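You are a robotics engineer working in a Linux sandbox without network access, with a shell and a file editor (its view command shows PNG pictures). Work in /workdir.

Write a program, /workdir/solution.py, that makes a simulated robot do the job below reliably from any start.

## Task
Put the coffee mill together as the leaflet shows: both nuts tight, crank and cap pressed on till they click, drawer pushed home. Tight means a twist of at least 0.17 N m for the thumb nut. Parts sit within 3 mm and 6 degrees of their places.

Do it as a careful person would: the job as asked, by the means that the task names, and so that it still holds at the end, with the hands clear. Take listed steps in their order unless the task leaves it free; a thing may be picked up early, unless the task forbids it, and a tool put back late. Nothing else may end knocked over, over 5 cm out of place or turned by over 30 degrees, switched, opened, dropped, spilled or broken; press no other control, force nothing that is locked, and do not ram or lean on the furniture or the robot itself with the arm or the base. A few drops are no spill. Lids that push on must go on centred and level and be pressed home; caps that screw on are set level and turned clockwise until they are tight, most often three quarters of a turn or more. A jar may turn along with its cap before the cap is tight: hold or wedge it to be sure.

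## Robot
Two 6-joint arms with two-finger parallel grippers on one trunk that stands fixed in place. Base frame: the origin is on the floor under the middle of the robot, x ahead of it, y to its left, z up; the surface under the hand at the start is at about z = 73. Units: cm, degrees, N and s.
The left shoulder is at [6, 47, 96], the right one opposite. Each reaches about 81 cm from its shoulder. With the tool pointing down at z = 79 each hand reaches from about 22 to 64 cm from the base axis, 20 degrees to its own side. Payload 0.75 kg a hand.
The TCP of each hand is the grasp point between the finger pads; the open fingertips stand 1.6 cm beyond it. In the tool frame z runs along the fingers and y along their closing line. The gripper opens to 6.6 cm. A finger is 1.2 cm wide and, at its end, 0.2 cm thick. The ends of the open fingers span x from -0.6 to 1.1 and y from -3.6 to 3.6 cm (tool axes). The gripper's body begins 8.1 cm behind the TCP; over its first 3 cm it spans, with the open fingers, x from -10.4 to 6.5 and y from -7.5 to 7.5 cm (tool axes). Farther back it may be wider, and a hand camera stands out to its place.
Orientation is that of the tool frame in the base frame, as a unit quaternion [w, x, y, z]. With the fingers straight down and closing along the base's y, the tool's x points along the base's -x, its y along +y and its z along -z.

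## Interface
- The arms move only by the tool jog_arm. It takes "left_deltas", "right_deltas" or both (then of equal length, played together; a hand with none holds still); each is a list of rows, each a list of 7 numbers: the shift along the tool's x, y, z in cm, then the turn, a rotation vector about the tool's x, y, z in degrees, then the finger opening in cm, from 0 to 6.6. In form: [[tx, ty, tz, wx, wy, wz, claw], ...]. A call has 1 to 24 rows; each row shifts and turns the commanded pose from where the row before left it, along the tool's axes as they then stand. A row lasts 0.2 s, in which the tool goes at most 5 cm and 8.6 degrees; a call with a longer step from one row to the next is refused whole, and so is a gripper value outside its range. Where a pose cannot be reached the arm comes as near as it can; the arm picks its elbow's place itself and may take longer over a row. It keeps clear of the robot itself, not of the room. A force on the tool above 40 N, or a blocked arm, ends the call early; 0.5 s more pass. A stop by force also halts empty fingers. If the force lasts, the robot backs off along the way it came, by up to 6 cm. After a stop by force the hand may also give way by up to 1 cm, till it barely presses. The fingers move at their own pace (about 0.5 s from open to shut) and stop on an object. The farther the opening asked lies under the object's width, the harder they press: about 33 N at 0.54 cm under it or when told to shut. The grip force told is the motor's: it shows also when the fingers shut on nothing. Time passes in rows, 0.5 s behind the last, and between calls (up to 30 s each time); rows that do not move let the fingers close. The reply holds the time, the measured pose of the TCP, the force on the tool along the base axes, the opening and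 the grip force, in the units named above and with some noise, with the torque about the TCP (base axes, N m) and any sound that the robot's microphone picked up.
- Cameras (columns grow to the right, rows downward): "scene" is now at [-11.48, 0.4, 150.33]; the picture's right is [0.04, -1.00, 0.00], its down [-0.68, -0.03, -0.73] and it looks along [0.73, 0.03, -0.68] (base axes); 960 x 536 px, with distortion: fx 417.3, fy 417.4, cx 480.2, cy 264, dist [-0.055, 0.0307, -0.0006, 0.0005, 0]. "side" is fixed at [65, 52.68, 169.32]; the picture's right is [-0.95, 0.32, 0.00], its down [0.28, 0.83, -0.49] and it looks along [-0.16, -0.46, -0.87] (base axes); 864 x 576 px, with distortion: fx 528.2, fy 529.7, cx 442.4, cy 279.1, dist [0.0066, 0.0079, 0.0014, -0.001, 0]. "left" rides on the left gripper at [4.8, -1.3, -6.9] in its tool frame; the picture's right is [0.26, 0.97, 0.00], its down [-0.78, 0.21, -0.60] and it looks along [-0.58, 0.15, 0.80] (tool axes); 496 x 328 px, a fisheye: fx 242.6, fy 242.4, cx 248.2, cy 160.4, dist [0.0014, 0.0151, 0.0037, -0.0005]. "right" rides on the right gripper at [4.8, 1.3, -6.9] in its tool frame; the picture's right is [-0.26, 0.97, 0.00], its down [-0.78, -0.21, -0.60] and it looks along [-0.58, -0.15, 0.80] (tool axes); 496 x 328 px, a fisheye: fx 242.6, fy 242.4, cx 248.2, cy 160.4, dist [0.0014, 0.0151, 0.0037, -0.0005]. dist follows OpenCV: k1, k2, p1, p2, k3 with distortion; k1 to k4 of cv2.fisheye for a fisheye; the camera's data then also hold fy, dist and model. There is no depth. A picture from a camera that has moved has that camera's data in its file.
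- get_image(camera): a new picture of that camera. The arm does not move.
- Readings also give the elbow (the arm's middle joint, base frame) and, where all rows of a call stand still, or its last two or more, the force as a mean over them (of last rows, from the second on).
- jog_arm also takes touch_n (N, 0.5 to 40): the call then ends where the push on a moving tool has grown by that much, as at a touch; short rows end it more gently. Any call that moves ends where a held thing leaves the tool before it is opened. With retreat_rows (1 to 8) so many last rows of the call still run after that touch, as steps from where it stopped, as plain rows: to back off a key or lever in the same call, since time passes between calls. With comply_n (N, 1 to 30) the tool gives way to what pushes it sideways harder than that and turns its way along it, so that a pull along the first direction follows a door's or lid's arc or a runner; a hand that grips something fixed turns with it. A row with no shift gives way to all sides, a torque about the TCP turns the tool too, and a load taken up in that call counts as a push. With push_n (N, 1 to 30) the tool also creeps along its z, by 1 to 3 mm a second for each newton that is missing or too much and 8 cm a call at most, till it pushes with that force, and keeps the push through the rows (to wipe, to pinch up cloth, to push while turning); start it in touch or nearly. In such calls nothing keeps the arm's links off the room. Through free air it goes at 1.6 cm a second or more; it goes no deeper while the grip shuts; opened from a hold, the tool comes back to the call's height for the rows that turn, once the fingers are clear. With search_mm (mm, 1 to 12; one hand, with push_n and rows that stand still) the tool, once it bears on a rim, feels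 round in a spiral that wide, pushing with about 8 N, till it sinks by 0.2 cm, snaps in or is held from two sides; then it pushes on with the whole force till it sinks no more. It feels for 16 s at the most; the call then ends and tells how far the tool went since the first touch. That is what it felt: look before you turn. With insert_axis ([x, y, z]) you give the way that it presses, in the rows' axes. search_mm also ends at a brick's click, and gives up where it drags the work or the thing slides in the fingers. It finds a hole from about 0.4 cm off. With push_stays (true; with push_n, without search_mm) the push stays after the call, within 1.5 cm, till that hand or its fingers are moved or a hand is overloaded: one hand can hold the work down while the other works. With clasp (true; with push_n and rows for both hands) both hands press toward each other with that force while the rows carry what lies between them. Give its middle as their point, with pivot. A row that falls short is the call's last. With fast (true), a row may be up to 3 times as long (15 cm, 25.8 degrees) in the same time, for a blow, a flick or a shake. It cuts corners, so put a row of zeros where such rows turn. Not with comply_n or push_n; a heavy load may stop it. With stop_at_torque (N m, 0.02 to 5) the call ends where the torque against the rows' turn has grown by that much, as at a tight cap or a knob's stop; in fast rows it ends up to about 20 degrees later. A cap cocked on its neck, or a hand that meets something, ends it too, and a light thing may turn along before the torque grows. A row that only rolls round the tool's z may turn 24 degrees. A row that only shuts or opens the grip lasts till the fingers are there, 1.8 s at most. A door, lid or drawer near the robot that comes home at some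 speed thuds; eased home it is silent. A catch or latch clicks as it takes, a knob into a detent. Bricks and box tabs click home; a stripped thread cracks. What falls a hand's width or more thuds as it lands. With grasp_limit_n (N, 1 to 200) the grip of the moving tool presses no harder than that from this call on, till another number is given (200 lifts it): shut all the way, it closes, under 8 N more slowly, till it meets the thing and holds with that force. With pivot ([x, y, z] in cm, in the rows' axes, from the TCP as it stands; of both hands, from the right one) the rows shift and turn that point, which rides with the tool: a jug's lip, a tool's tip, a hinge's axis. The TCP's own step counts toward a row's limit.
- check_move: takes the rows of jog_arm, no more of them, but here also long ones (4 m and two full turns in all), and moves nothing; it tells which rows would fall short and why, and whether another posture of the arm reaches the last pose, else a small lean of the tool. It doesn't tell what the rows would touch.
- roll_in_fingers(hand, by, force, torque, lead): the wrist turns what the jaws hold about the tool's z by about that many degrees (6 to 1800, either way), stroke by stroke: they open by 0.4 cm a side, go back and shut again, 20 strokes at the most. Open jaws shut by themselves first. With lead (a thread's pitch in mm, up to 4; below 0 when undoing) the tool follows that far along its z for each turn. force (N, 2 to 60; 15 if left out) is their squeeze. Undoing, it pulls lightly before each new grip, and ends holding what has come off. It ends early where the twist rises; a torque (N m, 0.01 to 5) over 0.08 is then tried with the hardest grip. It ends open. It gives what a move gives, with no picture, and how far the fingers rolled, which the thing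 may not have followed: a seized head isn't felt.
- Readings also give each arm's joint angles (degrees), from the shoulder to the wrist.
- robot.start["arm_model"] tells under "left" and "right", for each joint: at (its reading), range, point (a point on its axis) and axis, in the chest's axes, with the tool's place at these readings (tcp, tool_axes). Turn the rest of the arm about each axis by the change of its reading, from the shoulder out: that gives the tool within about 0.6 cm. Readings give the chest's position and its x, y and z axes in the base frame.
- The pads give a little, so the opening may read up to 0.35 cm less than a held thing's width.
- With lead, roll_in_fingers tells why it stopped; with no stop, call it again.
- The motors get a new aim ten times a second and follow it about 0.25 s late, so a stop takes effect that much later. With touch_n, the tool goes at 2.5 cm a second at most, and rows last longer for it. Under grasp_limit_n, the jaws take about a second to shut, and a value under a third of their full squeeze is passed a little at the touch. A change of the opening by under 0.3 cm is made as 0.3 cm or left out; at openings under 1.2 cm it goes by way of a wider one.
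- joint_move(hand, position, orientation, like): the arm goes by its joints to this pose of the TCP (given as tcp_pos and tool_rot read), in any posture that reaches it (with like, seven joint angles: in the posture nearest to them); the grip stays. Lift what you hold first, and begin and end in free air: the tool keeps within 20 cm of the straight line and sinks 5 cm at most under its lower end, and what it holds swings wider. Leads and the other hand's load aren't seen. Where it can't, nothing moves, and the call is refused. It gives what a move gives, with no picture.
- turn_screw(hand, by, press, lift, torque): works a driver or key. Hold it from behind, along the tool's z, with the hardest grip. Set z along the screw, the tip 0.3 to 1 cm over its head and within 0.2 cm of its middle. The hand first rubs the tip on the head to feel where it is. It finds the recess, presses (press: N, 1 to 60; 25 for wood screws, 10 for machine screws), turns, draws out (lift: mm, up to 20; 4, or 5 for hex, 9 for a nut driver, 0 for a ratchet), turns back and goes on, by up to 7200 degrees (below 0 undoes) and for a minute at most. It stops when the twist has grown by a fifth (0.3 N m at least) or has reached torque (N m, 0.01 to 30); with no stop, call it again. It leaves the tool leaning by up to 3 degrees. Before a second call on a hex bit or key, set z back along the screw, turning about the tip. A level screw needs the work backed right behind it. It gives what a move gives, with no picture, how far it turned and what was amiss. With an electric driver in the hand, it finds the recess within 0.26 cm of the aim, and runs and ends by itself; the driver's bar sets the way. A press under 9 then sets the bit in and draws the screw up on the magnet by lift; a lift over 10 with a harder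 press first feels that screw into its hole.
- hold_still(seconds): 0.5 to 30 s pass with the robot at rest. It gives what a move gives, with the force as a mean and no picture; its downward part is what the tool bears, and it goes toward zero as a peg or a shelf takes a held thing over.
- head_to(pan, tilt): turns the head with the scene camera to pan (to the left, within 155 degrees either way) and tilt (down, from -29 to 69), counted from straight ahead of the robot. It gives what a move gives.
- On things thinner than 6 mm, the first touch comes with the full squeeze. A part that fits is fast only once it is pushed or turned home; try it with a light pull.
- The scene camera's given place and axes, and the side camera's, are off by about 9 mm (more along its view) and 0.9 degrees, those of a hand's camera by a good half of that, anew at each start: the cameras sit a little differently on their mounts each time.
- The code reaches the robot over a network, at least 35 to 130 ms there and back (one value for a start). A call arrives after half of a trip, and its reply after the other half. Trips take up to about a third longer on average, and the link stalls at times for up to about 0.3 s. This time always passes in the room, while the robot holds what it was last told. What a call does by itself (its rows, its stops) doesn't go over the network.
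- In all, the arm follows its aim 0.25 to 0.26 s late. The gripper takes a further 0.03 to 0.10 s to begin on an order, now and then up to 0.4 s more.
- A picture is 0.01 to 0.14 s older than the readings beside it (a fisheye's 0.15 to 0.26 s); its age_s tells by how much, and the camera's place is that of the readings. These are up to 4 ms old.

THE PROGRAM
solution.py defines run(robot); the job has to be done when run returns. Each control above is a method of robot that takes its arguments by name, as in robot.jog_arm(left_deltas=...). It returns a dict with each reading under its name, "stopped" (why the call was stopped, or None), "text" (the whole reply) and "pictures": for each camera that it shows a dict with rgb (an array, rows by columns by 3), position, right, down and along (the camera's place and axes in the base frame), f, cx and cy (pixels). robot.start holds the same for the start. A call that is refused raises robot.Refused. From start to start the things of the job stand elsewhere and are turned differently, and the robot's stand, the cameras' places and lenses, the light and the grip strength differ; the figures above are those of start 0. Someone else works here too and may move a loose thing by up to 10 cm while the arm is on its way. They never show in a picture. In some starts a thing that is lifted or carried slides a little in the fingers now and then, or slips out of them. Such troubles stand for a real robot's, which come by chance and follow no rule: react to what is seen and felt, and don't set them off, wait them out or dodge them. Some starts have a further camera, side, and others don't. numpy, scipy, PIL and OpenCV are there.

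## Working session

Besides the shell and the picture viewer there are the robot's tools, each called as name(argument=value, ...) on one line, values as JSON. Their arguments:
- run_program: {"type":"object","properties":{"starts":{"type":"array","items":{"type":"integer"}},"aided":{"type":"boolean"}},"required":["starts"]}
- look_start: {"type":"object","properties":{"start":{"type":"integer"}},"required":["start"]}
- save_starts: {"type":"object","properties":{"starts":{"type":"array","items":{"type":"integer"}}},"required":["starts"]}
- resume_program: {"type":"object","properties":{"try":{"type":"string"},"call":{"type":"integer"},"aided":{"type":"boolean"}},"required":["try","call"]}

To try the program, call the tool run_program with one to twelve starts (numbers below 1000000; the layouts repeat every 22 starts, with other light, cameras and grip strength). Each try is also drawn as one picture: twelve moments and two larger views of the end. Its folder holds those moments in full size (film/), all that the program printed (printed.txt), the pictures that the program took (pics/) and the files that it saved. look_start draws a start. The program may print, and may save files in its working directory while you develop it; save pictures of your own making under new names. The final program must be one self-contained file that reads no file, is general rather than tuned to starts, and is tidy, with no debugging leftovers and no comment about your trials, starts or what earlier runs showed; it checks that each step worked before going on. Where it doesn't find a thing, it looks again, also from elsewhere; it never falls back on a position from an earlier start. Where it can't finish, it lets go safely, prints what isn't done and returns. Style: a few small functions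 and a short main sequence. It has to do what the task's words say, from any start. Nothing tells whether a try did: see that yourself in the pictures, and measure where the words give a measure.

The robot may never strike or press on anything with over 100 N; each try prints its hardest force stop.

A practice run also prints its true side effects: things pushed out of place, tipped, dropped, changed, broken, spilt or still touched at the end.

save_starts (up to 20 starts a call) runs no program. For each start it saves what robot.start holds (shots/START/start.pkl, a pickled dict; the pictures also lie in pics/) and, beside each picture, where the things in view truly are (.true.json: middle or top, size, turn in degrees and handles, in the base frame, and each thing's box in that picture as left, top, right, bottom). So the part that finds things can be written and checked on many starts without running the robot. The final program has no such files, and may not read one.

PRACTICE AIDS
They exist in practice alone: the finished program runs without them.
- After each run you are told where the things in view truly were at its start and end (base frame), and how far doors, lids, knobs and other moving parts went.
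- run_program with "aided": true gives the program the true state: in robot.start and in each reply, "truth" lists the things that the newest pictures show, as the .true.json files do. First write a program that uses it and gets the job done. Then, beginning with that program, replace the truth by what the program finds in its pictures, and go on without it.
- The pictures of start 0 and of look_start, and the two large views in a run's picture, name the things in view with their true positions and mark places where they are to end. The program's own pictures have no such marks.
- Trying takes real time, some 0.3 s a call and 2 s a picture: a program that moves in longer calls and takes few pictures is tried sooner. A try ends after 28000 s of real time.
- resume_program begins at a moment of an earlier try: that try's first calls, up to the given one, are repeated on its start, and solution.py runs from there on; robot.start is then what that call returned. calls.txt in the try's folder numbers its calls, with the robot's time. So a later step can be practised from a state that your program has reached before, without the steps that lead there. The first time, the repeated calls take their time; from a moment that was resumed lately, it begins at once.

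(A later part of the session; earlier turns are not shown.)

```bash
cd /workdir && cat src/g_job.py
```

```text
# ---------------------------------------------------------------- handling one part


def is_holding(arm, width):
    return -0.55 < arm.gap - width < 0.35


def pick(bench, arm, part, grasp, hand):
    """Takes the part with this grasp and lifts it."""
    held, width = inv(part.world()) @ hand, part.kind.widths[grasp]
    arm.grip(opening(width))
    backs = np.outer([-3.5, -2, 0], axis_z(hand)) + np.outer([1.5, 2.5, 3], Z)
    q = arm.joints_for(shift(backs + 1.5 * Z) @ hand)
    choice = np.argmax(np.minimum(bench.room(arm, q), 0.8) - (strain(q) > 1.5))
    back = backs[choice]
    bench.travel(arm, q[choice])
    part.tried.append(hand)
    views = list(part.views)
    for away, reach in ((back, 20), (1.1 * Z, 10)):
        arm.move_straight(shift(away) @ arm.corrected(part.world() @ held))
        views.append(bench.snap(arm))
        poses = [part.pose, recentre(views[-1], part, reach)]
        if best_fit([(views[-1], part.loosen((0.3, 2)))], part, poses, (6, 4, 3, 2)) < 0.3:
            raise Trouble(f"the {part.kind.name} is not where it was")
        arm.hand.pose, part.pose = part.anchor @ inv(part.pose) @ arm.hand.pose, part.anchor
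        fit([(view, part.loosen((1, 2))) for view in views], (3, 2, 2))
    hand = arm.corrected(part.world() @ held)
    if not arm.ease(hand, tolerance=0.15, give=0.5):
        arm.relax()
    if norm(place(hand) - arm.position()) < 0.5:
        arm.grip(0)
    if not is_holding(arm, width):
        arm.grip(opening(width))
        arm.withdraw(4 * Z)
        raise Trouble(f"the fingers missed the {part.kind.name}")
    part.pose, part.parent, arm.load, arm.width = inv(arm.hand.pose) @ part.world(), arm.hand, part, width
    pinch = carry(part.pose @ held, np.zeros(3))
    part.pose = shift(-pinch[1] * Y) @ part.pose
    lift(bench, arm)
    part.held_support = 0.55
    study_load(bench, arm)


def to_go(bench, part):
    """How far the part is from its goal: along its way there, and aside from that."""
    offset = place(inv(bench.mill.world()) @ part.world()) - place(part.goal)
    return offset @ part.kind.way, norm(np.cross(offset, part.kind.way))


def lift(bench, arm):
    """Takes the load up, or off the mill by the way that it goes on; lets go of one that is stuck."""
    kind, start, (left, aside) = arm.load.kind, arm.position(), to_go(bench, arm.load)
    with contextlib.suppress(Trouble):
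        if aside < 1.2 and left < kind.gates[0] + 1:
            arm.withdraw((kind.gates[0] + 2 - left) * bench.mill.world()[:3, :3] @ kind.way)
        arm.withdraw(4 * Z)
    if norm(arm.position() - start) < 2:
        let_go(arm)
        raise Trouble(f"the {kind.name} is stuck")


def study_load(bench, arm):
    """Checks that the load is still in the fingers and sees how it sits there, even if it has slid."""
    part = arm.load
    if not is_holding(arm, arm.width):
        raise Trouble(f"the {part.kind.name} slipped out of the fingers")
    view, was = bench.snap(arm), part.pose
    support = fit([(view, part.loosen((0.2, 0.1, 0.2, 1.5, 3, 1.5)))], (6, 4, 3, 2))
    seen, pivot = part.pose, shift(Z)
    if support < 0.8 * part.held_support:
        slid = [shift([x, 0, z]) @ pivot @ spin(Y, a) @ inv(pivot) @ was
                for x, z, a in itertools.product((-0.7, 0, 0.7), (-0.4, 0.3, 1), (-12, 0, 12))]
        if best_fit([(view, part.loosen((1, 0.1, 1, 2, 15, 2)))], part, slid, (12, 8, 6, 4)) < support + 0.05:
            part.pose = seen
    part.held_support = max(support, part.support)
    return view


def let_go(arm):
    """Opens the fingers; the load stays where it is."""
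    part = arm.load
    part.pose, part.parent, arm.load = part.world(), None, None
    arm.relax()
    arm.grip(opening(arm.width))


def hand_for(bench, arm, poses, shifts, extra=0.0):
    """The best hand pose that puts the load at one of the poses, or at one that is as good; each may cost extra."""
    part = arm.load
    hands = (np.reshape(poses, (-1, 1, 4, 4)) @ part.kind.turns @ inv(part.pose)).reshape(-1, 4, 4)
    costs = bench.hand_costs(arm, hands, opening(arm.width), shifts, bench.things(but=part) + bench.furniture, -0.3)
    if costs.min() == np.inf:
        raise Trouble(f"the {part.kind.name} sits badly in the fingers")
    return hands[(costs.reshape(-1, len(part.kind.turns)).T + extra).T.argmin()]


def set_down(bench, arm, poses):
    """Lays the load on the table in one of the poses; where the hand needs that, a little tipped."""
    kind, tips = arm.load.kind, np.array([0, 7, -7, 14, -14, 24, -24])
    options = [resting(kind, spin(axis, tip) @ pose, np.r_[carry(pose, kind.shape.middle)[:2], place(bench.board.pose)[2] + TABLE])
               for pose in poses for axis in (X, Y) for tip in tips]
    hand = hand_for(bench, arm, options, [0.4 * Z, 4 * Z], np.tile(0.25 * np.abs(tips), 2 * len(poses)))
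    bench.travel(arm, arm.joints_for(shift(4 * Z) @ hand))
    arm.move_straight(shift(Z) @ hand)
    arm.ease(shift(-0.5 * Z) @ hand, tolerance=0.1, pace=0.25, give=0.3)
    let_go(arm)
    arm.withdraw(4 * Z)


def shove(bench, step):
    """Pushes the box to the left by so many cm, with two fingertips on its side wall."""
    arm, way = bench.arms[int(step > 0)], np.sign(step) * bench.mill.world()[:3, 1]
    tilts, rolls = np.mgrid[30:80:4, 0:181:180].reshape(2, -1)
    hands = shift(place(bench.mill.world()) + 3.2 * Z - 5.9 * way) @ aim(bearing(way), tilts, rolls) @ shift(-FINGERTIP * Z)
    costs = bench.hand_costs(arm, hands, 6, [-way, 4 * Z - 2 * way], bench.things() + bench.furniture)
    costs += strain(arm.joints_for(shift(abs(step) * way) @ hands))
    if costs.min() == np.inf:
        raise Trouble("there is no room to push the box aside")
    hand = hands[costs.argmin()]
    bench.park(bench.other(arm))
    arm.grip(6)
    bench.travel(arm, arm.joints_for(shift(4 * Z - 2 * way) @ hand))
    arm.move_straight(shift(-way) @ hand)
    arm.move_straight(shift(abs(step) * way) @ hand, pace=0.4)
    bench.mill.pose = bench.mill.pose @ shift(step * Y)
    arm.withdraw(2 * Z - 3 * way)


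def make_way(bench, part):
    """Where the box keeps both hands from the part, shoves it aside by as little as will do."""
    start, options = bench.mill.pose, []
    others = np.concatenate([carry(other.world(), other.kind.skin) for other in bench.loose()])
    for step in (0, 4, -4, 6, -6, 8, -8):
        bench.mill.pose = start @ shift(step * Y)
        if not step or distances(others, [bench.mill]).min() > 0.5 and options[0][0] > 7:
            cost = min(bench.grasp_costs(arm, part, part.world(), LIFTS)[0].min() for arm in bench.arms)
            options.append((cost + 0.5 * abs(step), abs(step), step))
    bench.mill.pose, step = start, min(options)[2]
    if step:
        shove(bench, step)
        locate(bench, part)


def put_back(bench):
    """Brings the box back to where it stood, if it has been shoved aside."""
    for _ in range(3):
        overview(bench)
        if abs(place(bench.mill.pose)[1]) < 2:
            return
        shove(bench, -place(bench.mill.pose)[1])
    raise Trouble("the box would not go back to its place")


def fetch(bench, part):
    """Gets the part, just located, into a hand that can seat it, by way of the table if need be."""
    make_way(bench, part)
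    for toll in (1.5, 2.5, 4, 8):
        goal = bench.mill.world() @ part.goal
        arm, grasp, hand, pose = bench.plan(part, goal, toll)
        bench.park(bench.other(arm))
        pick(bench, arm, part, grasp, hand)
        if pose is goal:
            return arm
        set_down(bench, arm, [pose])
        part.tried.clear()
        locate(bench, part)
    raise Trouble(f"the {part.kind.name} would not come to lie right")


# ---------------------------------------------------------------- putting a part in its place


PLAY = {SPINDLE: (0.04, 0.04, 0.02, 1, 1, 1), NUT: (0.02, 0.02, 0.15, 0.1, 0.1, 0.1),    # of parts that are built in
        CRANK: (0.12, 2), CAP: (0.12, 1), DRAWER: (0.2, 2)}


def watch(bench, arm, point, goal):
    """Posts the other hand, clear of the load's way to goal, so that its camera sees point past this hand's fingers."""
    other, ahead = bench.other(arm), np.cross(arm.hand.pose[:3, 1], Z)
    ahead, toward = bearing(ahead * np.sign(ahead @ axis_z(arm.hand.pose))), bearing(point - other.shoulder)
    sight = (toward, 45) if arm.load.kind is DRAWER else (min((ahead + 110, ahead - 110), key=lambda a: abs(wrap(a - toward))), 15)
    arm.claim = arm.joints_for(shift(np.outer([0.3, 0.6, 1], place(goal) - place(arm.load.world()))) @ arm.hand.anchor)
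    other.grip(WIDE_OPEN)
    q = bench.viewpoint(other, point, *sight, 14)
    arm.claim = []
    if q is None:
        bench.park(other)
    else:
        bench.travel(other, q)


def track(bench, views, *bodies):
    """Fits the box, which may have slid, the parts on it, which have some play, and these bodies to the views."""
    bench.mill.loosen((0.2, 0.2, 0.01, 0.01, 0.01, 1))
    for part in bench.seated():
        part.loosen(PLAY.get(part.kind, (0.06, 0.06, 0.02, 0.3, 0.3, 1))).anchor = part.seat
    fit(itertools.product(views, [bench.mill, *bench.seated(), *bodies]), (6, 4, 4, 3, 2, 2))
    for body in (bench.mill, *bench.seated()):
        body.loosen(None)
    if not views or bench.mill.support < 0.25:
        raise Trouble("the box is not where it was")


def measure(bench, arm, seat, gate=0.0):
    """Sees from both hands how the load stands to its seat.

    Returns the seat by the arm's readings, lined up with the spindle as it leans at the gate, and the distance left.
    """
    part = arm.load
    views = [study_load(bench, arm), bench.snap(bench.other(arm))]
    track(bench, views, part.loosen((0.3, 4) if part.kind is DRAWER else (0.15, 0.05, 0.15, 1, 2, 1)))
    left = (place(inv(bench.mill.world()) @ part.world()) - place(seat)) @ part.kind.way
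    if gate and place(seat)[2] + gate > 12:
        seat = shift(carry(bench.seated()[0].pose, (place(seat)[2] + gate - BOX_TOP) * Z) * [1, 1, 0]) @ seat
    return arm.corrected(bench.mill.world() @ seat), left


def pass_gate(bench, arm, seat, gate):
    """Lines the load up over a narrow place and takes it through, feeling for the way where it catches."""
    part, goal = arm.load, bench.mill.world() @ seat
    hover, near, through = [shift((gate + above) * Z) for above in (1.2, 0.35, -0.5)]
    watch(bench, arm, place(goal) + gate * Z, shift(max(gate - 3.2, 0) * Z) @ goal)
    for attempt in range(5):
        if attempt or norm(place(hover @ goal) - place(part.world())) > 1.5:
            arm.move_straight(hover @ goal @ inv(part.pose))
        arm.ease(near @ measure(bench, arm, seat, gate)[0], part.pose, Z, 0.07)
        free = arm.ease(through @ measure(bench, arm, seat, gate)[0], part.pose, Z, 0.06, 0.2)
        goal, left = measure(bench, arm, seat, gate)
        if left > gate - 0.3 and not free:
            arm.feel_for_hole()
            goal, left = measure(bench, arm, seat, gate)
        if left < gate - 0.25:
            return
    raise Trouble(f"the {part.kind.name} would not go on")


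def slot_in(bench, arm, seat, gate):
    """Takes the drawer into its opening corner first: slewed, it goes on till it touches, aside to the jamb, and in."""
    part, goal, side = arm.load, bench.mill.world() @ seat, np.sign(arm.shoulder[1])
    way, across = np.array([DRAWER.way, side * Y]) @ bench.mill.world()[:3, :3].T
    hover, near, touch = [shift((gate + out) * way + 0.45 * across + up * Z) for out, up in ((1.5, 0.7), (0.65, 0.25), (-0.2, -0.1))]
    slew = spin(Z, 6 * side)
    watch(bench, arm, place(goal) + gate * way, shift((gate - 4) * way) @ goal)
    for _ in range(4):
        arm.move_straight(hover @ goal @ slew @ inv(part.pose))
        arm.ease(near @ measure(bench, arm, seat)[0] @ slew, part.pose, way, 0.08)
        arm.ease(touch @ measure(bench, arm, seat)[0] @ slew, part.pose, way, 0.1, 0.2, 0.3)
        arm.ease(shift(-across - 0.1 * way) @ arm.hand.anchor @ part.pose, part.pose, across, 0.3, 0.2, 0.3)
        arm.ease(shift(-way) @ arm.hand.anchor @ part.pose, part.pose, way, 0.2, 0.25, 0.5)
        goal, left = measure(bench, arm, seat)
        if left < gate - 0.4:
            return
    raise Trouble("the drawer would not go in")


def insert(bench, arm):
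    """Takes the load through its gates and on to its seat, as far as it goes in freely."""
    part, kind = arm.load, arm.load.kind
    enter, rise = (slot_in, 1) if kind is DRAWER else (pass_gate, 0)
    way = bench.mill.world()[:3, :3] @ kind.way
    hand = hand_for(bench, arm, bench.mill.world() @ part.goal, seating_shifts(kind))
    seat = inv(bench.mill.world()) @ hand @ part.pose
    bench.travel(arm, arm.joints_for(shift((kind.gates[0] + 3) * way + rise * Z) @ hand))
    for gate in kind.gates:
        enter(bench, arm, seat, gate)
    goal, left = measure(bench, arm, seat)
    for _ in range(8):
        free = arm.ease(shift(max(left - 3, kind.proud - 0.3) * way) @ goal, part.pose, way, 0.15, give=0.6)
        goal, left = measure(bench, arm, seat)
        if left < kind.proud + (0.5 if free else 1.1):
            return
    raise Trouble(f"the {kind.name} stuck on its way to its place")


def sits(bench, part, views):
    """Whether the views show the part in its place, or ready to be screwed or pushed home. If so, it gets a seat."""
    kind, part.pose, part.parent, part.seat = part.kind, part.world(), None, None
    if norm(to_go(bench, part)) > kind.proud + 2:
        return False
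    track(bench, views)
    goals = bench.mill.world() @ shift(kind.proud * kind.way) @ part.goal @ kind.turns
    goal = goals[norm(turn_of(goals @ inv(part.pose)), axis=1).argmin()]
    support = best_fit([(view, part.loosen((0.4, 3))) for view in views], part, [part.pose, goal], (6, 4, 3, 2))
    left, aside = to_go(bench, part)
    if support > 0.3 and -0.3 < left < 0.3 + 1.3 * kind.proud and aside < 0.6 and angle_between(axis_z(part.pose), axis_z(goal)) < 7:
        part.parent = bench.mill
        part.pose = part.seat = shift(np.clip(left, 0, kind.proud) * kind.way) @ part.goal
    return part.seat is not None


def build_in(bench, part):
    """Fetches the part, puts it in its place and makes sure that it sits."""
    locate(bench, part)
    if sits(bench, part, part.views):
        return
    arm = fetch(bench, part)
    arm.clicked = bench.other(arm).clicked = False
    insert(bench, arm)
    let_go(arm)
    arm.withdraw(4 * bench.mill.world()[:3, :3] @ part.kind.way)
    if not sits(bench, part, [bench.snap(hand) for hand in bench.arms]):
        raise Trouble(f"the {part.kind.name} does not sit in its place")


# ---------------------------------------------------------------- pushing, pressing and screwing parts home


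def drawer_gap(bench, drawer):
    """Looks at the drawer from both sides and tells how far it stands out."""
    front = carry(bench.mill.world(), np.array([-8.5, 0, 3]))
    views = []
    for arm in bench.arms:
        arm.grip(WIDE_OPEN)
        views += bench.look(arm, front, -60 * np.sign(arm.shoulder[1]), 40, 19)
    track(bench, views)
    poses = shift(np.outer(np.arange(0, 6, 0.4), DRAWER.way)) @ drawer.goal
    if best_fit([(view, drawer.loosen((2, 0.1, 0.1, 0.3, 0.5, 0.5))) for view in views], drawer, poses, (6, 4, 3)) < 0.25:
        raise Trouble("the drawer was not made out")
    return to_go(bench, drawer)[0]


def push_home(bench, drawer):
    """Pushes the drawer against its stop by its front, with the fingers to either side of the knob."""
    left = to_go(bench, drawer)[0]
    for _ in range(3):
        way, hands = bench.mill.world()[:3, :3] @ DRAWER.way, bench.mill.world() @ drawer.goal @ DRAWER.grasps[DRAWER.seating]
        shifts, bodies = np.outer([-0.8, left + 3], way), bench.things(but=drawer) + bench.furniture
        costs = np.array([bench.hand_costs(arm, hands, 2.6, shifts, bodies) for arm in bench.arms])
        side, grasp = np.unravel_index(costs.argmin(), costs.shape)
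        arm, hand = bench.arms[side], hands[grasp]
        bench.park(bench.other(arm))
        arm.grip(2.6)
        bench.travel(arm, arm.joints_for(shift((left + 3) * way + 2 * Z) @ hand))
        arm.move_straight(shift((left + 2) * way) @ hand)
        arm.ease(shift(-1.8 * way) @ hand, way=way, tolerance=0.2, give=0.6)
        arm.relax()
        arm.withdraw(4 * way + Z)
        drawer.pose = drawer.seat = drawer.goal
        left = drawer_gap(bench, drawer)
        if left < 0.2:
            return
    raise Trouble("the drawer did not go home")


def bearing_poses(bench, arm, spots, azimuths, gap):
    """Hand poses in which the fingertips' lower corner bears on these spots; that corner; and their costs."""
    tilts = bench.random.uniform(15, 60, len(spots))
    corners = spin(Z, bench.random.choice([0, 180], len(spots))) @ shift([0.5, 0, FINGERTIP])
    hands = shift(spots) @ aim(azimuths, tilts) @ inv(corners)
    return hands, corners, bench.hand_costs(arm, hands, gap, [0.4 * Z, 4 * Z], bench.things() + bench.furniture) + 0.02 * tilts


def press_home(bench, part):
    """Presses the cap, or the crank to either side of the spindle, with the fingertips until it clicks."""
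    gap, top = (1.2, 1.22 * Z) if part.kind is CRANK else (0, 1.8 * Z)
    if any(arm.clicked for arm in bench.arms):
        return
    spots = np.tile(carry(part.world(), top), (300, 1))
    options = [(arm, *bearing_poses(bench, arm, spots, bench.random.uniform(-40, 40, 300), gap)) for arm in bench.arms]
    arm, hands, corners, costs = min(options, key=lambda option: option[3].min())
    hand, corner = hands[costs.argmin()], corners[costs.argmin()]
    bench.park(bench.other(arm))
    arm.grip(3)
    bench.travel(arm, arm.joints_for(shift(4 * Z) @ hand))
    arm.move_straight(shift(2 * Z) @ hand)
    track(bench, [bench.snap(arm)])
    goal = shift(place(arm.corrected(part.world() @ shift(top))) - spots[0]) @ hand @ corner
    arm.ease(shift(0.8 * Z) @ goal, corner, tolerance=0.08)
    arm.grip(gap)
    arm.ease(shift(-0.6 * Z) @ goal, corner, tolerance=0.08, pace=0.2, give=0.4)
    arm.press(corner, Z, 34)
    arm.withdraw(4 * Z)
    if not arm.clicked:
        raise Trouble(f"the {part.kind.name} did not click")


def swing(bench, arm, nut):
    """The best clockwise run of grasps round the nut, in the nut's frame, and its merit; the box may yet slide a little."""
    angles = np.arange(360, 0, -SWING_STEP)
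    grasps = shift(1.15 * Z) @ spin(Y, 180 + np.r_[-60:-23:2, 24:61:2]) @ shift((0.75 - FINGERTIP) * Z)
    grasps = spin(Z, angles) @ grasps[:, None]
    hands = bench.mill.world() @ nut.goal @ grasps.reshape(-1, 4, 4)
    costs = bench.hand_costs(arm, hands, NUT_OPENING, [0 * Z, 0.8 * Z], bench.things(but=nut) + bench.furniture)
    costs += np.minimum(strain(arm.joints_for(shift(1.2 * unit(nut.centre() - arm.shoulder)) @ hands)), 2)
    costs = np.tile(costs.reshape(len(grasps), -1), 2)
    merits = np.array([[count / (1 + (np.max(costs[:, first:first + count + 1], axis=1) / 2.5) ** 3) * (count > 1)
                        for first in range(len(angles))] for count in range(6)])
    count, first, lean = np.unravel_index(merits.argmax(), merits.shape)
    return np.roll(grasps[lean], -first, 0)[:count + 1], merits.max()


def holding_pose(bench, arm):
    """The best pose in which the shut fingers bear on the box, clear of the other hand, and its cost."""
    spots = carry(bench.mill.world(), np.c_[bench.random.uniform(-4.9, 4.9, (4000, 2)), np.full(4000, BOX_TOP)])
    spots = spots[distances(spots + 0.5 * Z, bench.seated()) > 1.3]
    azimuths = bearing(spots - arm.shoulder) + bench.random.uniform(-50, 50, len(spots))
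    hands, _, costs = bearing_poses(bench, arm, spots, azimuths, 0)
    for i in np.flatnonzero(costs < np.inf):
        centres, radii = arm.balls(arm.joints_for(hands[i]), 0)
        costs[i] += 3 * np.exp(0.5 - (bench.apart(arm, centres) - radii).min() / 2)
    return hands[costs.argmin()], costs.min()


def share_work(bench, nut):
    """Decides which hand turns the nut. Returns that arm, its grasps, and the pose in which the other holds the box."""
    options = []
    for arm in bench.arms:
        grasps, merit = swing(bench, arm, nut)
        arm.claim = arm.joints_for(bench.mill.world() @ nut.seat @ grasps)
        hold, cost = holding_pose(bench, bench.other(arm))
        arm.claim = []
        options.append((merit / (1 + (cost / 5) ** 4), arm, grasps, hold))
    merit, *best = max(options, key=lambda option: option[0])
    if merit < 0.1:
        raise Trouble("there is no room to turn the thumb nut")
    return best


def stroke(arm, hands, claw, force):
    """Swings the hand through these poses with this claw, and back with open fingers. Returns the twist that it read."""
    if norm(place(hands[0]) - arm.position()) > 0.25:
        arm.ease(hands[0], tolerance=0.15)
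    if norm(place(hands[0]) - arm.position()) > 0.6:
        raise Trouble("the hand cannot get at the thumb nut")
    arm.follow(arm.joints_for(hands[1:]), 20, claw, force)
    if not (claw or is_holding(arm, 2.4)):
        raise Trouble("the fingers lost hold of the thumb nut")
    twist = arm.torque[2]
    arm.follow(arm.joints_for(hands[-2::-1]), 20, NUT_OPENING)
    return twist


def turn_until_tight(bench, arm, nut, grasps):
    """Turns the nut, five strokes at a time, until the twist shows it tight or the fingers only slip round it.

    The first five, with open fingers, show what twist the arm reads by itself.
    """
    heights, twists = [], []
    for _ in range(2 * 360 // (SWING_STEP * (len(grasps) - 1))):
        track(bench, [bench.snap(arm)])
        if nut.support < 0.3:
            raise Trouble("the thumb nut is not on its stud")
        heights.append(np.clip(to_go(bench, nut)[0], -0.2, NUT.proud))
        nut.seat = shift(heights[-1] * Z) @ nut.goal
        hands = arm.corrected(bench.mill.world() @ nut.seat) @ grasps
        claw, force = (0, -5 * Z * (heights[-1] > 0.5)) if twists else (NUT_OPENING, 0 * Z)
        twists.append(np.median([stroke(arm, hands, claw, force) for _ in range(5)]))
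        stalled = len(heights) > 4 and heights[-4] - heights[-1] < 0.03
        if heights[-1] < 0.25 and (stalled or twists[-1] - twists[0] > TIGHT):
            return
    raise Trouble("the thumb nut did not come tight")


def screw_down(bench, nut):
    """Tightens the nut with one hand while the other presses the box onto the board."""
    for arm in bench.arms:
        bench.park(arm)
    arm, grasps, hold = share_work(bench, nut)
    holder, first = bench.other(arm), bench.mill.world() @ nut.seat @ grasps[0]
    holder.grip(0)
    bench.travel(holder, holder.joints_for(shift(4 * Z) @ hold))
    holder.move_straight(shift(Z) @ hold)
    holder.ease(shift(-0.8 * Z) @ hold, give=0.5)
    holder.follow([holder.q], force=-22 * Z)
    arm.grip(NUT_OPENING)
    bench.travel(arm, arm.joints_for(shift(4 * Z) @ first))
    arm.move_straight(shift(1.5 * Z) @ first)
    turn_until_tight(bench, arm, nut, grasps)
    for hand in (arm, holder):
        hand.relax()
        hand.withdraw(4 * Z)


NUT_OPENING, SWING_STEP = 3.4, 8
TIGHT = 0.22                                  # N m, with a margin for the errors of the reading
FINISH = {NUT: screw_down, CRANK: press_home, CAP: press_home, DRAWER: push_home}


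# ---------------------------------------------------------------- the job


def recover(bench):
    """Takes both hands clear; what one of them still holds is set down on the table."""
    for arm in bench.arms:
        arm.claim = []
        arm.relax()
        if arm.load and is_holding(arm, arm.width):
            lift(bench, arm)
            continue
        if arm.load:
            let_go(arm)
        if bench.room(arm, arm.q[None])[0] < 1.5:
            arm.grip(arm.gap + 0.8 * (arm.claw == 0))
            arm.withdraw(2 * Z - 2.5 * axis_z(arm.hand.anchor))
    for arm in sorted(bench.arms, key=lambda arm: arm.load is not None):
        if arm.load:
            set_down(bench, arm, bench.stopovers(arm.load, [rest for rest in arm.load.kind.rests if rest[2, 2] > -0.5]))
        bench.park(arm)


def assemble(bench, part):
    """Builds the part in, unless it sits from an earlier attempt, and screws, presses or pushes it home."""
    if part.seat is not None:
        overview(bench)
        sits(bench, part, look_closely(bench, part))
    if part.seat is None:
        build_in(bench, part)
    if part.kind in FINISH:
        FINISH[part.kind](bench, part)
    part.pose = part.seat = part.goal


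def persist(bench, step, *arguments):
    """Does a step; where it goes wrong, clears up and begins it anew."""
    for attempt in range(7):
        try:
            if attempt:
                recover(bench)
            return step(bench, *arguments)
        except (Trouble, bench.robot.Refused) as trouble:
            print(f"Setback: {trouble}.")
    raise Trouble("too many setbacks")


def run(robot):
    bench, done = Bench(robot), 0
    try:
        persist(bench, get_ready)
        persist(bench, survey)
        for done, part in enumerate(bench.parts):
            persist(bench, assemble, part)
        done += 1
        persist(bench, put_back)
        print("The mill is put together.")
    except Trouble:
        print(f"Stopped. Not done: {', '.join(part.kind.name for part in bench.parts[done:]) or 'putting the box back'}.")
        with contextlib.suppress(Trouble):
            persist(bench, recover)
```

```bash
cd /workdir && cat src/a_geom.py src/b_parts.py
```

```text
import contextlib
import functools
import itertools

import cv2
import numpy as np
from scipy.optimize import least_squares
from scipy.sparse.csgraph import shortest_path
from scipy.spatial import ConvexHull
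from scipy.spatial.distance import cdist
from scipy.spatial.transform import Rotation

# ---------------------------------------------------------------- poses (4 x 4 matrices; cm and degrees)

X, Y, Z = np.eye(3)
inv, norm = np.linalg.inv, np.linalg.norm


def unit(v):
    return v / (norm(v, axis=-1, keepdims=True) + 1e-12)


def wrap(angle):
    return (angle + 180) % 360 - 180


def bearing(v):
    return np.degrees(np.arctan2(v[..., 1], v[..., 0]))


def angle_between(a, b):
    return np.degrees(np.arccos(np.clip((unit(a) * unit(b)).sum(-1), -1, 1)))


def shift(v):
    v = np.asarray(v, float)
    T = np.tile(np.eye(4), v.shape[:-1] + (1, 1))
    T[..., :3, 3] = v
    return T


def turn(vector):
    """The pose that turns by this rotation vector."""
    vector = np.asarray(vector, float)
    T = shift(np.zeros_like(vector))
    T[..., :3, :3] = Rotation.from_rotvec(vector.reshape(-1, 3), degrees=True).as_matrix().reshape(T.shape[:-2] + (3, 3))
    return T


def spin(axis, angle):
    return turn(np.multiply.outer(angle, axis))


def turn_of(T):
    vector = Rotation.from_matrix(T[..., :3, :3].reshape(-1, 3, 3)).as_rotvec(degrees=True)
    return vector.reshape(T.shape[:-2] + (3,))


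def place(T):
    return T[..., :3, 3]


def axis_z(T):
    return T[..., :3, 2]


def carry(T, points):
    return points @ np.swapaxes(T[..., :3, :3], -1, -2) + (T[:3, 3] if T.ndim == 2 else T[..., None, :3, 3])


def nudge(T, step):
    """T shifted by step[:3] and turned about its own origin by step[3:], both along the outer axes."""
    return shift(place(T) + step[..., :3]) @ turn(step[..., 3:]) @ shift(-place(T)) @ T


def difference(goal, T):
    """The step by which nudge takes T to goal."""
    return np.concatenate([place(goal) - place(T), turn_of(goal @ inv(T))], -1)


def aim(azimuth, tilt, roll=0.0):
    """The turn of a tool that points down, leans by tilt toward azimuth and is rolled about itself."""
    return spin(Z, azimuth) @ spin(Y, 180 - np.asarray(tilt, float)) @ spin(Z, roll)


# ---------------------------------------------------------------- solids


class Lathe:
    """A solid of revolution about its z; the (r, z) outline runs counter-clockwise."""

    def __init__(self, paint, outline, at=np.eye(4)):
        self.paint, self.at, self.back = paint, at, inv(at)
        self.a = np.array(outline, float)
        self.d = np.roll(self.a, -1, 0) - self.a
        self.d[self.d[:, 1] == 0, 1] = 2e-3
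        self.n = unit(self.d[:, ::-1] * [1, -1])
        self.wall = self.a[:, 0] + self.d[:, 0] / 2 > 0
        around = spin(Z, np.arange(0, 360, 15.0))[:, :3, 0]
        self.corners = np.concatenate([r * around + z * Z for r, z in self.a])

    def edges(self, eye, step):
        """Points, tangents and validity of the creases and contours that face the eye."""
        parts = []
        for i, (r, z) in enumerate(self.a):
            if r > 0:
                phi = np.linspace(0, 2 * np.pi, max(8, int(2 * np.pi * r / step)), endpoint=False)
                out = np.stack([np.cos(phi), np.sin(phi), 0 * phi], 1)
                p = r * out + z * Z
                front = [((n[0] * out + n[1] * Z) * (eye - p)).sum(1) > 0 for n in self.n[[i - 1, i]]]
                sharp = self.n[i - 1] @ self.n[i] < 0.75
                parts.append((p, np.cross(Z, out), (front[0] ^ front[1]) | (front[0] & sharp)))
            if self.wall[i] and self.n[i, 0] > 0.2:
                cosine = (self.n[i] @ (r, z - eye[2])) / (self.n[i, 0] * np.hypot(*eye[:2]) + 1e-9)
                count = max(1, int(norm(self.d[i]) / step + 0.5))
                rz = self.a[i] + self.d[i] * ((np.arange(count) + 0.5) / count)[:, None]
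                for sign in (-1, 1):
                    phi = np.arctan2(eye[1], eye[0]) + sign * np.arccos(np.clip(cosine, -1, 1))
                    plane = np.array([[np.cos(phi), np.sin(phi), 0], Z])
                    parts.append((rz @ plane, np.tile(unit(self.d[i]) @ plane, (count, 1)), np.full(count, abs(cosine) < 1)))
        return [np.concatenate(column) for column in zip(*parts)]

    def hit(self, eye, rays):
        """The multiple of each ray at which it first meets the solid."""
        (r, z), (dr, dz) = self.a[self.wall].T, self.d[self.wall].T
        u, v = r * dz + dr * (eye[2] - z), dr * rays[:, 2:]
        a = dz ** 2 * (rays[:, :2] ** 2).sum(1, keepdims=True) - v * v
        b = dz ** 2 * (rays[:, :2] @ eye[:2])[:, None] - u * v
        with np.errstate(invalid="ignore", divide="ignore"):
            root = np.sqrt(b * b - a * (dz ** 2 * (eye[:2] @ eye[:2]) - u * u))
            t = np.stack([(root - b) / a, (-root - b) / a])
            along = (eye[2] + t * rays[:, 2:] - z) / dz
            return np.where((t > 0) & (along >= 0) & (along <= 1), t, np.inf).min((0, 2))

    def distance(self, points):
        """Signed distance from the solid."""
        r = np.hypot(points[:, 0], points[:, 1])[:, None] - self.a[self.wall, 0]
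        z = points[:, 2:] - self.a[self.wall, 1]
        dr, dz = self.d[self.wall].T
        along = np.clip((r * dr + z * dz) / (dr * dr + dz * dz), 0, 1)
        inside = (((z < 0) != (z < dz)) & (r < dr * z / dz)).sum(1) % 2
        return np.sqrt(((r - along * dr) ** 2 + (z - along * dz) ** 2).min(1)) * (1 - 2 * inside)


class Hull:
    """The convex solid round some corners."""

    def __init__(self, paint, corners, at=np.eye(4)):
        self.paint, self.at, self.back, self.corners = paint, at, inv(at), np.array(corners, float)
        hull = ConvexHull(self.corners)
        self.planes = np.unique(hull.equations.round(6), axis=0)
        self.lines = []
        for i, (face, others) in enumerate(zip(hull.simplices, hull.neighbors)):
            for k, j in enumerate(others):
                normals = hull.equations[[i, j], :3]
                if i < j and normals[0] @ normals[1] < 0.9999:
                    self.lines.append((*self.corners[np.delete(face, k)], normals))

    def edges(self, eye, step):
        parts = []
        for a, b, normals in self.lines:
            count = max(1, int(norm(b - a) / step))
            front = normals @ (eye - a) > 0
            shown = front[0] != front[1] or (front[0] and normals[0] @ normals[1] < 0.75)
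            parts.append((a + np.outer((np.arange(count) + 0.5) / count, b - a), np.tile(unit(b - a), (count, 1)), np.full(count, shown)))
        return [np.concatenate(column) for column in zip(*parts)]

    def hit(self, eye, rays):
        slope = rays @ self.planes[:, :3].T + 1e-12
        t = -(self.planes[:, :3] @ eye + self.planes[:, 3]) / slope
        enter, leave = np.where(slope < 0, t, -np.inf).max(1), np.where(slope > 0, t, np.inf).min(1)
        return np.where((enter < leave) & (enter > 0), enter, np.inf)

    def distance(self, points):
        return (points @ self.planes[:, :3].T + self.planes[:, 3]).max(1)


def block(paint, xs, ys, zs, at=np.eye(4)):
    return Hull(paint, list(itertools.product(xs, ys, zs)), at)


class Shape:
    """Solids that move as one; all arguments and results are in the shape's own frame."""

    def __init__(self, *solids):
        self.solids = solids
        self.corners = np.concatenate([carry(s.at, s.corners) for s in solids])
        self.middle = (self.corners.min(0) + self.corners.max(0)) / 2
        self.radius = norm(self.corners - self.middle, axis=1).max()

    def edges(self, eye, step):
        parts = [(s, *s.edges(carry(s.back, eye), step)) for s in self.solids]
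        return [np.concatenate(column) for column in zip(*[(carry(s.at, p), t @ s.at[:3, :3].T, ok) for s, p, t, ok in parts])]

    def hits(self, eye, rays):
        """For each solid, the multiple of each ray at which it is met."""
        found = np.full((len(self.solids), len(rays)), np.inf)
        near = norm(np.cross(unit(rays), self.middle - eye), axis=1) < self.radius
        if near.any():
            found[:, near] = [s.hit(carry(s.back, eye), rays[near] @ s.at[:3, :3]) for s in self.solids]
        return found

    def distance(self, points):
        return np.min([s.distance(carry(s.back, points)) for s in self.solids], 0)


# ---------------------------------------------------------------- the mill and its parts

TABLE, BOARD_TOP, BOX_TOP, STUD_TOP, SPINDLE_TOP = -1.5, 0.0, 7.6, 9.33, 17.6   # heights in the mill's frame
BOARD_X, BOARD_Y = (-14, 12), (-35, 35)
STUDS = [(-4.44, 4.44), (4.44, -4.44)]
FINGERTIP = 1.6

BOARD = Shape(block("board", BOARD_X, BOARD_Y, (TABLE, BOARD_TOP)))
BOX = Shape(block("walnut", (-6.4, 6.4), (-6.4, 6.4), (0, 0.95)),
            *[block("walnut", (-5.6, 5.6), (2.92 * side, 5.6 * side), (0.95, 4.6)) for side in (1, -1)],
            block("walnut", (-5.6, 5.6), (-5.6, 5.6), (4.6, 6.88)),
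            block("brass", (-5.62, -5.1), (-3.05, 3.05), (5.14, 6.51)),
            block("walnut", (-5.98, 5.98), (-5.98, 5.98), (6.88, BOX_TOP)),
            Lathe("iron", [(1.35, 0), (2.09, 0), (2.09, 0.72), (1.5, 0.72), (1.35, 0.57)], shift(BOX_TOP * Z)),
            *[Lathe("steel", [(0, 0), (0.29, 0), (0.29, 1.65), (0.21, 1.73), (0, 1.73)], shift([*at, BOX_TOP])) for at in STUDS])


class Kind:
    """A sort of part; its frame has the origin under the middle of the end that goes in first.

    seats: where it goes, in the mill's frame. gates: distances from there, along `way`, at which it must be lined up.
    turns: turns that leave it as it was. rests: turns in which it lies on a flat top.
    pinches: (point, closing line, width, fit for seating) of the ways to hold it.
    proud: how far it stands out of its seat until it is screwed or pushed home.
    """

    def __init__(self, name, shape, seats, gates, turns, rests, pinches, depths=(0.45, 0.9), way=Z, proud=0.0):
        self.name, self.shape, self.seats, self.gates, self.way, self.proud = name, shape, seats, gates, way, proud
        self.turns, self.rests, self.skin = turns, rests, shape.edges(99 * Z + X, 0.4 * shape.radius)[0]
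        grasps = [(shift(point) @ line @ spin(Y, lean) @ shift(Z * (depth - FINGERTIP)), width, seating, depth)
                  for point, line, width, seating in pinches for depth in depths for lean in LEANS]
        self.grasps, self.widths, self.seating, self.depths = map(np.array, zip(*grasps))


LEANS = np.arange(0, 360, 6)
ROUND, HALF, NONE = spin(Z, np.arange(0, 360, 12)), spin(Z, np.array([0, 180])), spin(Z, np.array([0]))
UP, SIDE, DOWN = spin(X, np.array([0, 90, 180]))
ACROSS, ENDWISE = UP, SIDE                                                      # closing lines: along a part's y or z

SPINDLE = Kind("burr spindle", Shape(
    Lathe("iron", [(0, 0), (1.29, 0), (1.29, 0.79), (0.68, 2.62), (0, 2.62)]),
    Lathe("steel", [(0, 2.62), (0.49, 2.62), (0.49, 7.78), (0.34, 7.78), (0.34, 9.96), (0, 9.96)])),
    [shift(BOX_TOP * Z)], [0.72], ROUND, [UP, spin(X, 95.9)], [(5.2 * Z, ACROSS, 1.0, True)], (1.2,))
RING = Kind("burr ring", Shape(
    Lathe("iron", [(1.46, 0), (2.1, 0), (2.1, 1.57), (1.71, 1.57), (1.4, 1.28)])),
    [shift(8.32 * Z)], [9.28, 1.8], ROUND, [UP, SIDE, DOWN], [(z * Z, ACROSS, 4.1, True) for z in (0.8, 1.1)])
HOPPER = Kind("bean hopper", Shape(
    Lathe("red", [(2.24, 0), (2.61, 0), (2.66, 2), (2.79, 3.2), (2.91, 5.39), (2.64, 5.39), (2.5, 3.2), (2.2, 2)]),
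    *[block("red", (2.45 * side, 7.3 * side), (-0.97, 0.97), (0, 0.31)) for side in (1, -1)],
    *[Lathe("red", [(0.33, 0), (0.35, 0), (0.35, 0.315), (0.33, 0.315)], shift(6.28 * side * X)) for side in (1, -1)]),
    [shift(BOX_TOP * Z) @ spin(Z, -45)], [10, 2.27, 1.73], HALF, [UP, spin(X, 86.5), spin(X, -86.5), DOWN],
    [(4.3 * Z, spin(Z, line), 5.68, True) for line in range(0, 180, 15)], (0.9,))
NUT = Kind("thumb nut", Shape(
    Lathe("brass", [(0.32, 0), (0.63, 0), (0.63, 0.43), (1.235, 0.43), (1.235, 1.55), (0.32, 1.55)])),
    [shift([*at, 8.02]) for at in STUDS], [1.31], ROUND, [UP, SIDE, DOWN],
    [(z * Z, ACROSS, 2.4, True) for z in (0.7, 1.0, 1.2)] + [(0.78 * Z, ENDWISE, 1.55, False)], proud=0.6)
LID = Kind("hopper lid", Shape(
    Lathe("brass", [(0.53, 0), (2.4, 0), (2.4, 0.56), (2.9, 0.56), (2.91, 1.51), (1.0, 1.72), (0.53, 1.72)])),
    [shift(12.4 * Z)], [5.2, 3.0], ROUND, [UP, SIDE, DOWN], [(z * Z, ACROSS, 5.6, True) for z in (0.95, 1.2)])
COLLAR = Kind("setting collar", Shape(
    Lathe("iron", [(0.65, 0), (1.585, 0), (1.585, 1.18), (0.65, 1.18), (0.5, 1.03), (0.5, 0.15)])),
    [shift(14.12 * Z)], [3.48, 1.28], np.concatenate([ROUND, ROUND @ shift(1.18 * Z) @ DOWN]), [UP, SIDE],
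    [(z * Z, ACROSS, 3.1, True) for z in (0.6, 0.85)] + [(0.59 * Z, ENDWISE, 1.18, False)])
CRANK = Kind("mill crank", Shape(
    Lathe("steel", [(0.4, 0), (1.0, 0), (1.0, 1.22), (0.4, 1.22)]),
    block("steel", (0.75, 8.1), (-0.59, 0.59), (0.01, 0.4)),
    Lathe("wood", [(0, 0.4), (0.68, 0.4), (1.19, 1.35), (1.19, 2.42), (1.0, 3.24), (0, 3.24)], shift(7.35 * X))),
    [shift(15.38 * Z) @ spin(Z, -90)], [2.22], NONE, [UP, spin(X, 85), spin(X, -85), DOWN @ spin(Y, 14)],
    [(Z, spin(Z, line), 2.04, True) for line in range(-45, 46, 15)]
    + [((7.35, 0, 1.95), spin(Z, line), 2.42, False) for line in range(0, 180, 30)] + [((7.35, 0, 1.62), ENDWISE, 3.24, False)],
    proud=0.2)
CAP = Kind("spindle cap", Shape(
    Lathe("brass", [(0.36, 0), (0.88, 0), (0.89, 1.05), (0.81, 1.52), (0.42, 1.8), (0, 1.8), (0, 1), (0.36, 1)])),
    [shift(16.6 * Z)], [1.0], ROUND, [UP, SIDE, DOWN],
    [(z * Z, ACROSS, 1.8, True) for z in (0.7, 0.95)] + [(0.9 * Z, ENDWISE, 1.8, False)], proud=0.2)
DRAWER = Kind("grounds drawer", Shape(
    block("walnut", (-3.3, 3.3), (-9.09, -8.57), (0, 3.9)),
    *[block("wood", (2.46 * side, 2.8 * side), (-8.57, 0), (0, 3.41)) for side in (1, -1)],
    *[block("wood", (-2.46, 2.46), ys, (0, 3.41)) for ys in ((-8.57, -8.23), (-0.34, 0))],
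    block("wood", (-2.46, 2.46), (-8.23, -0.34), (0, 0.34)),
    Lathe("brass", [(0, 0), (0.36, 0), (0.36, 0.98), (0.77, 0.98), (0.77, 2.06), (0.62, 2.21), (0, 2.21)], shift([0, -9.09, 2.06]) @ spin(X, 90))),
    [shift([2.97, 0, 0.95]) @ spin(Z, -90)], [8.57], NONE, [UP],
    [((0, -10.67, 2.06), spin(Z, -90), 1.54, True), ((0, -4.57, 2.6), spin(Z, -90), 5.6, False)], (0.9,), -X, proud=4.2)

STEPS = [(SPINDLE, 0), (RING, 0), (HOPPER, 0), (NUT, 0), (NUT, 1), (LID, 0), (COLLAR, 0), (CRANK, 0), (CAP, 0), (DRAWER, 0)]
```

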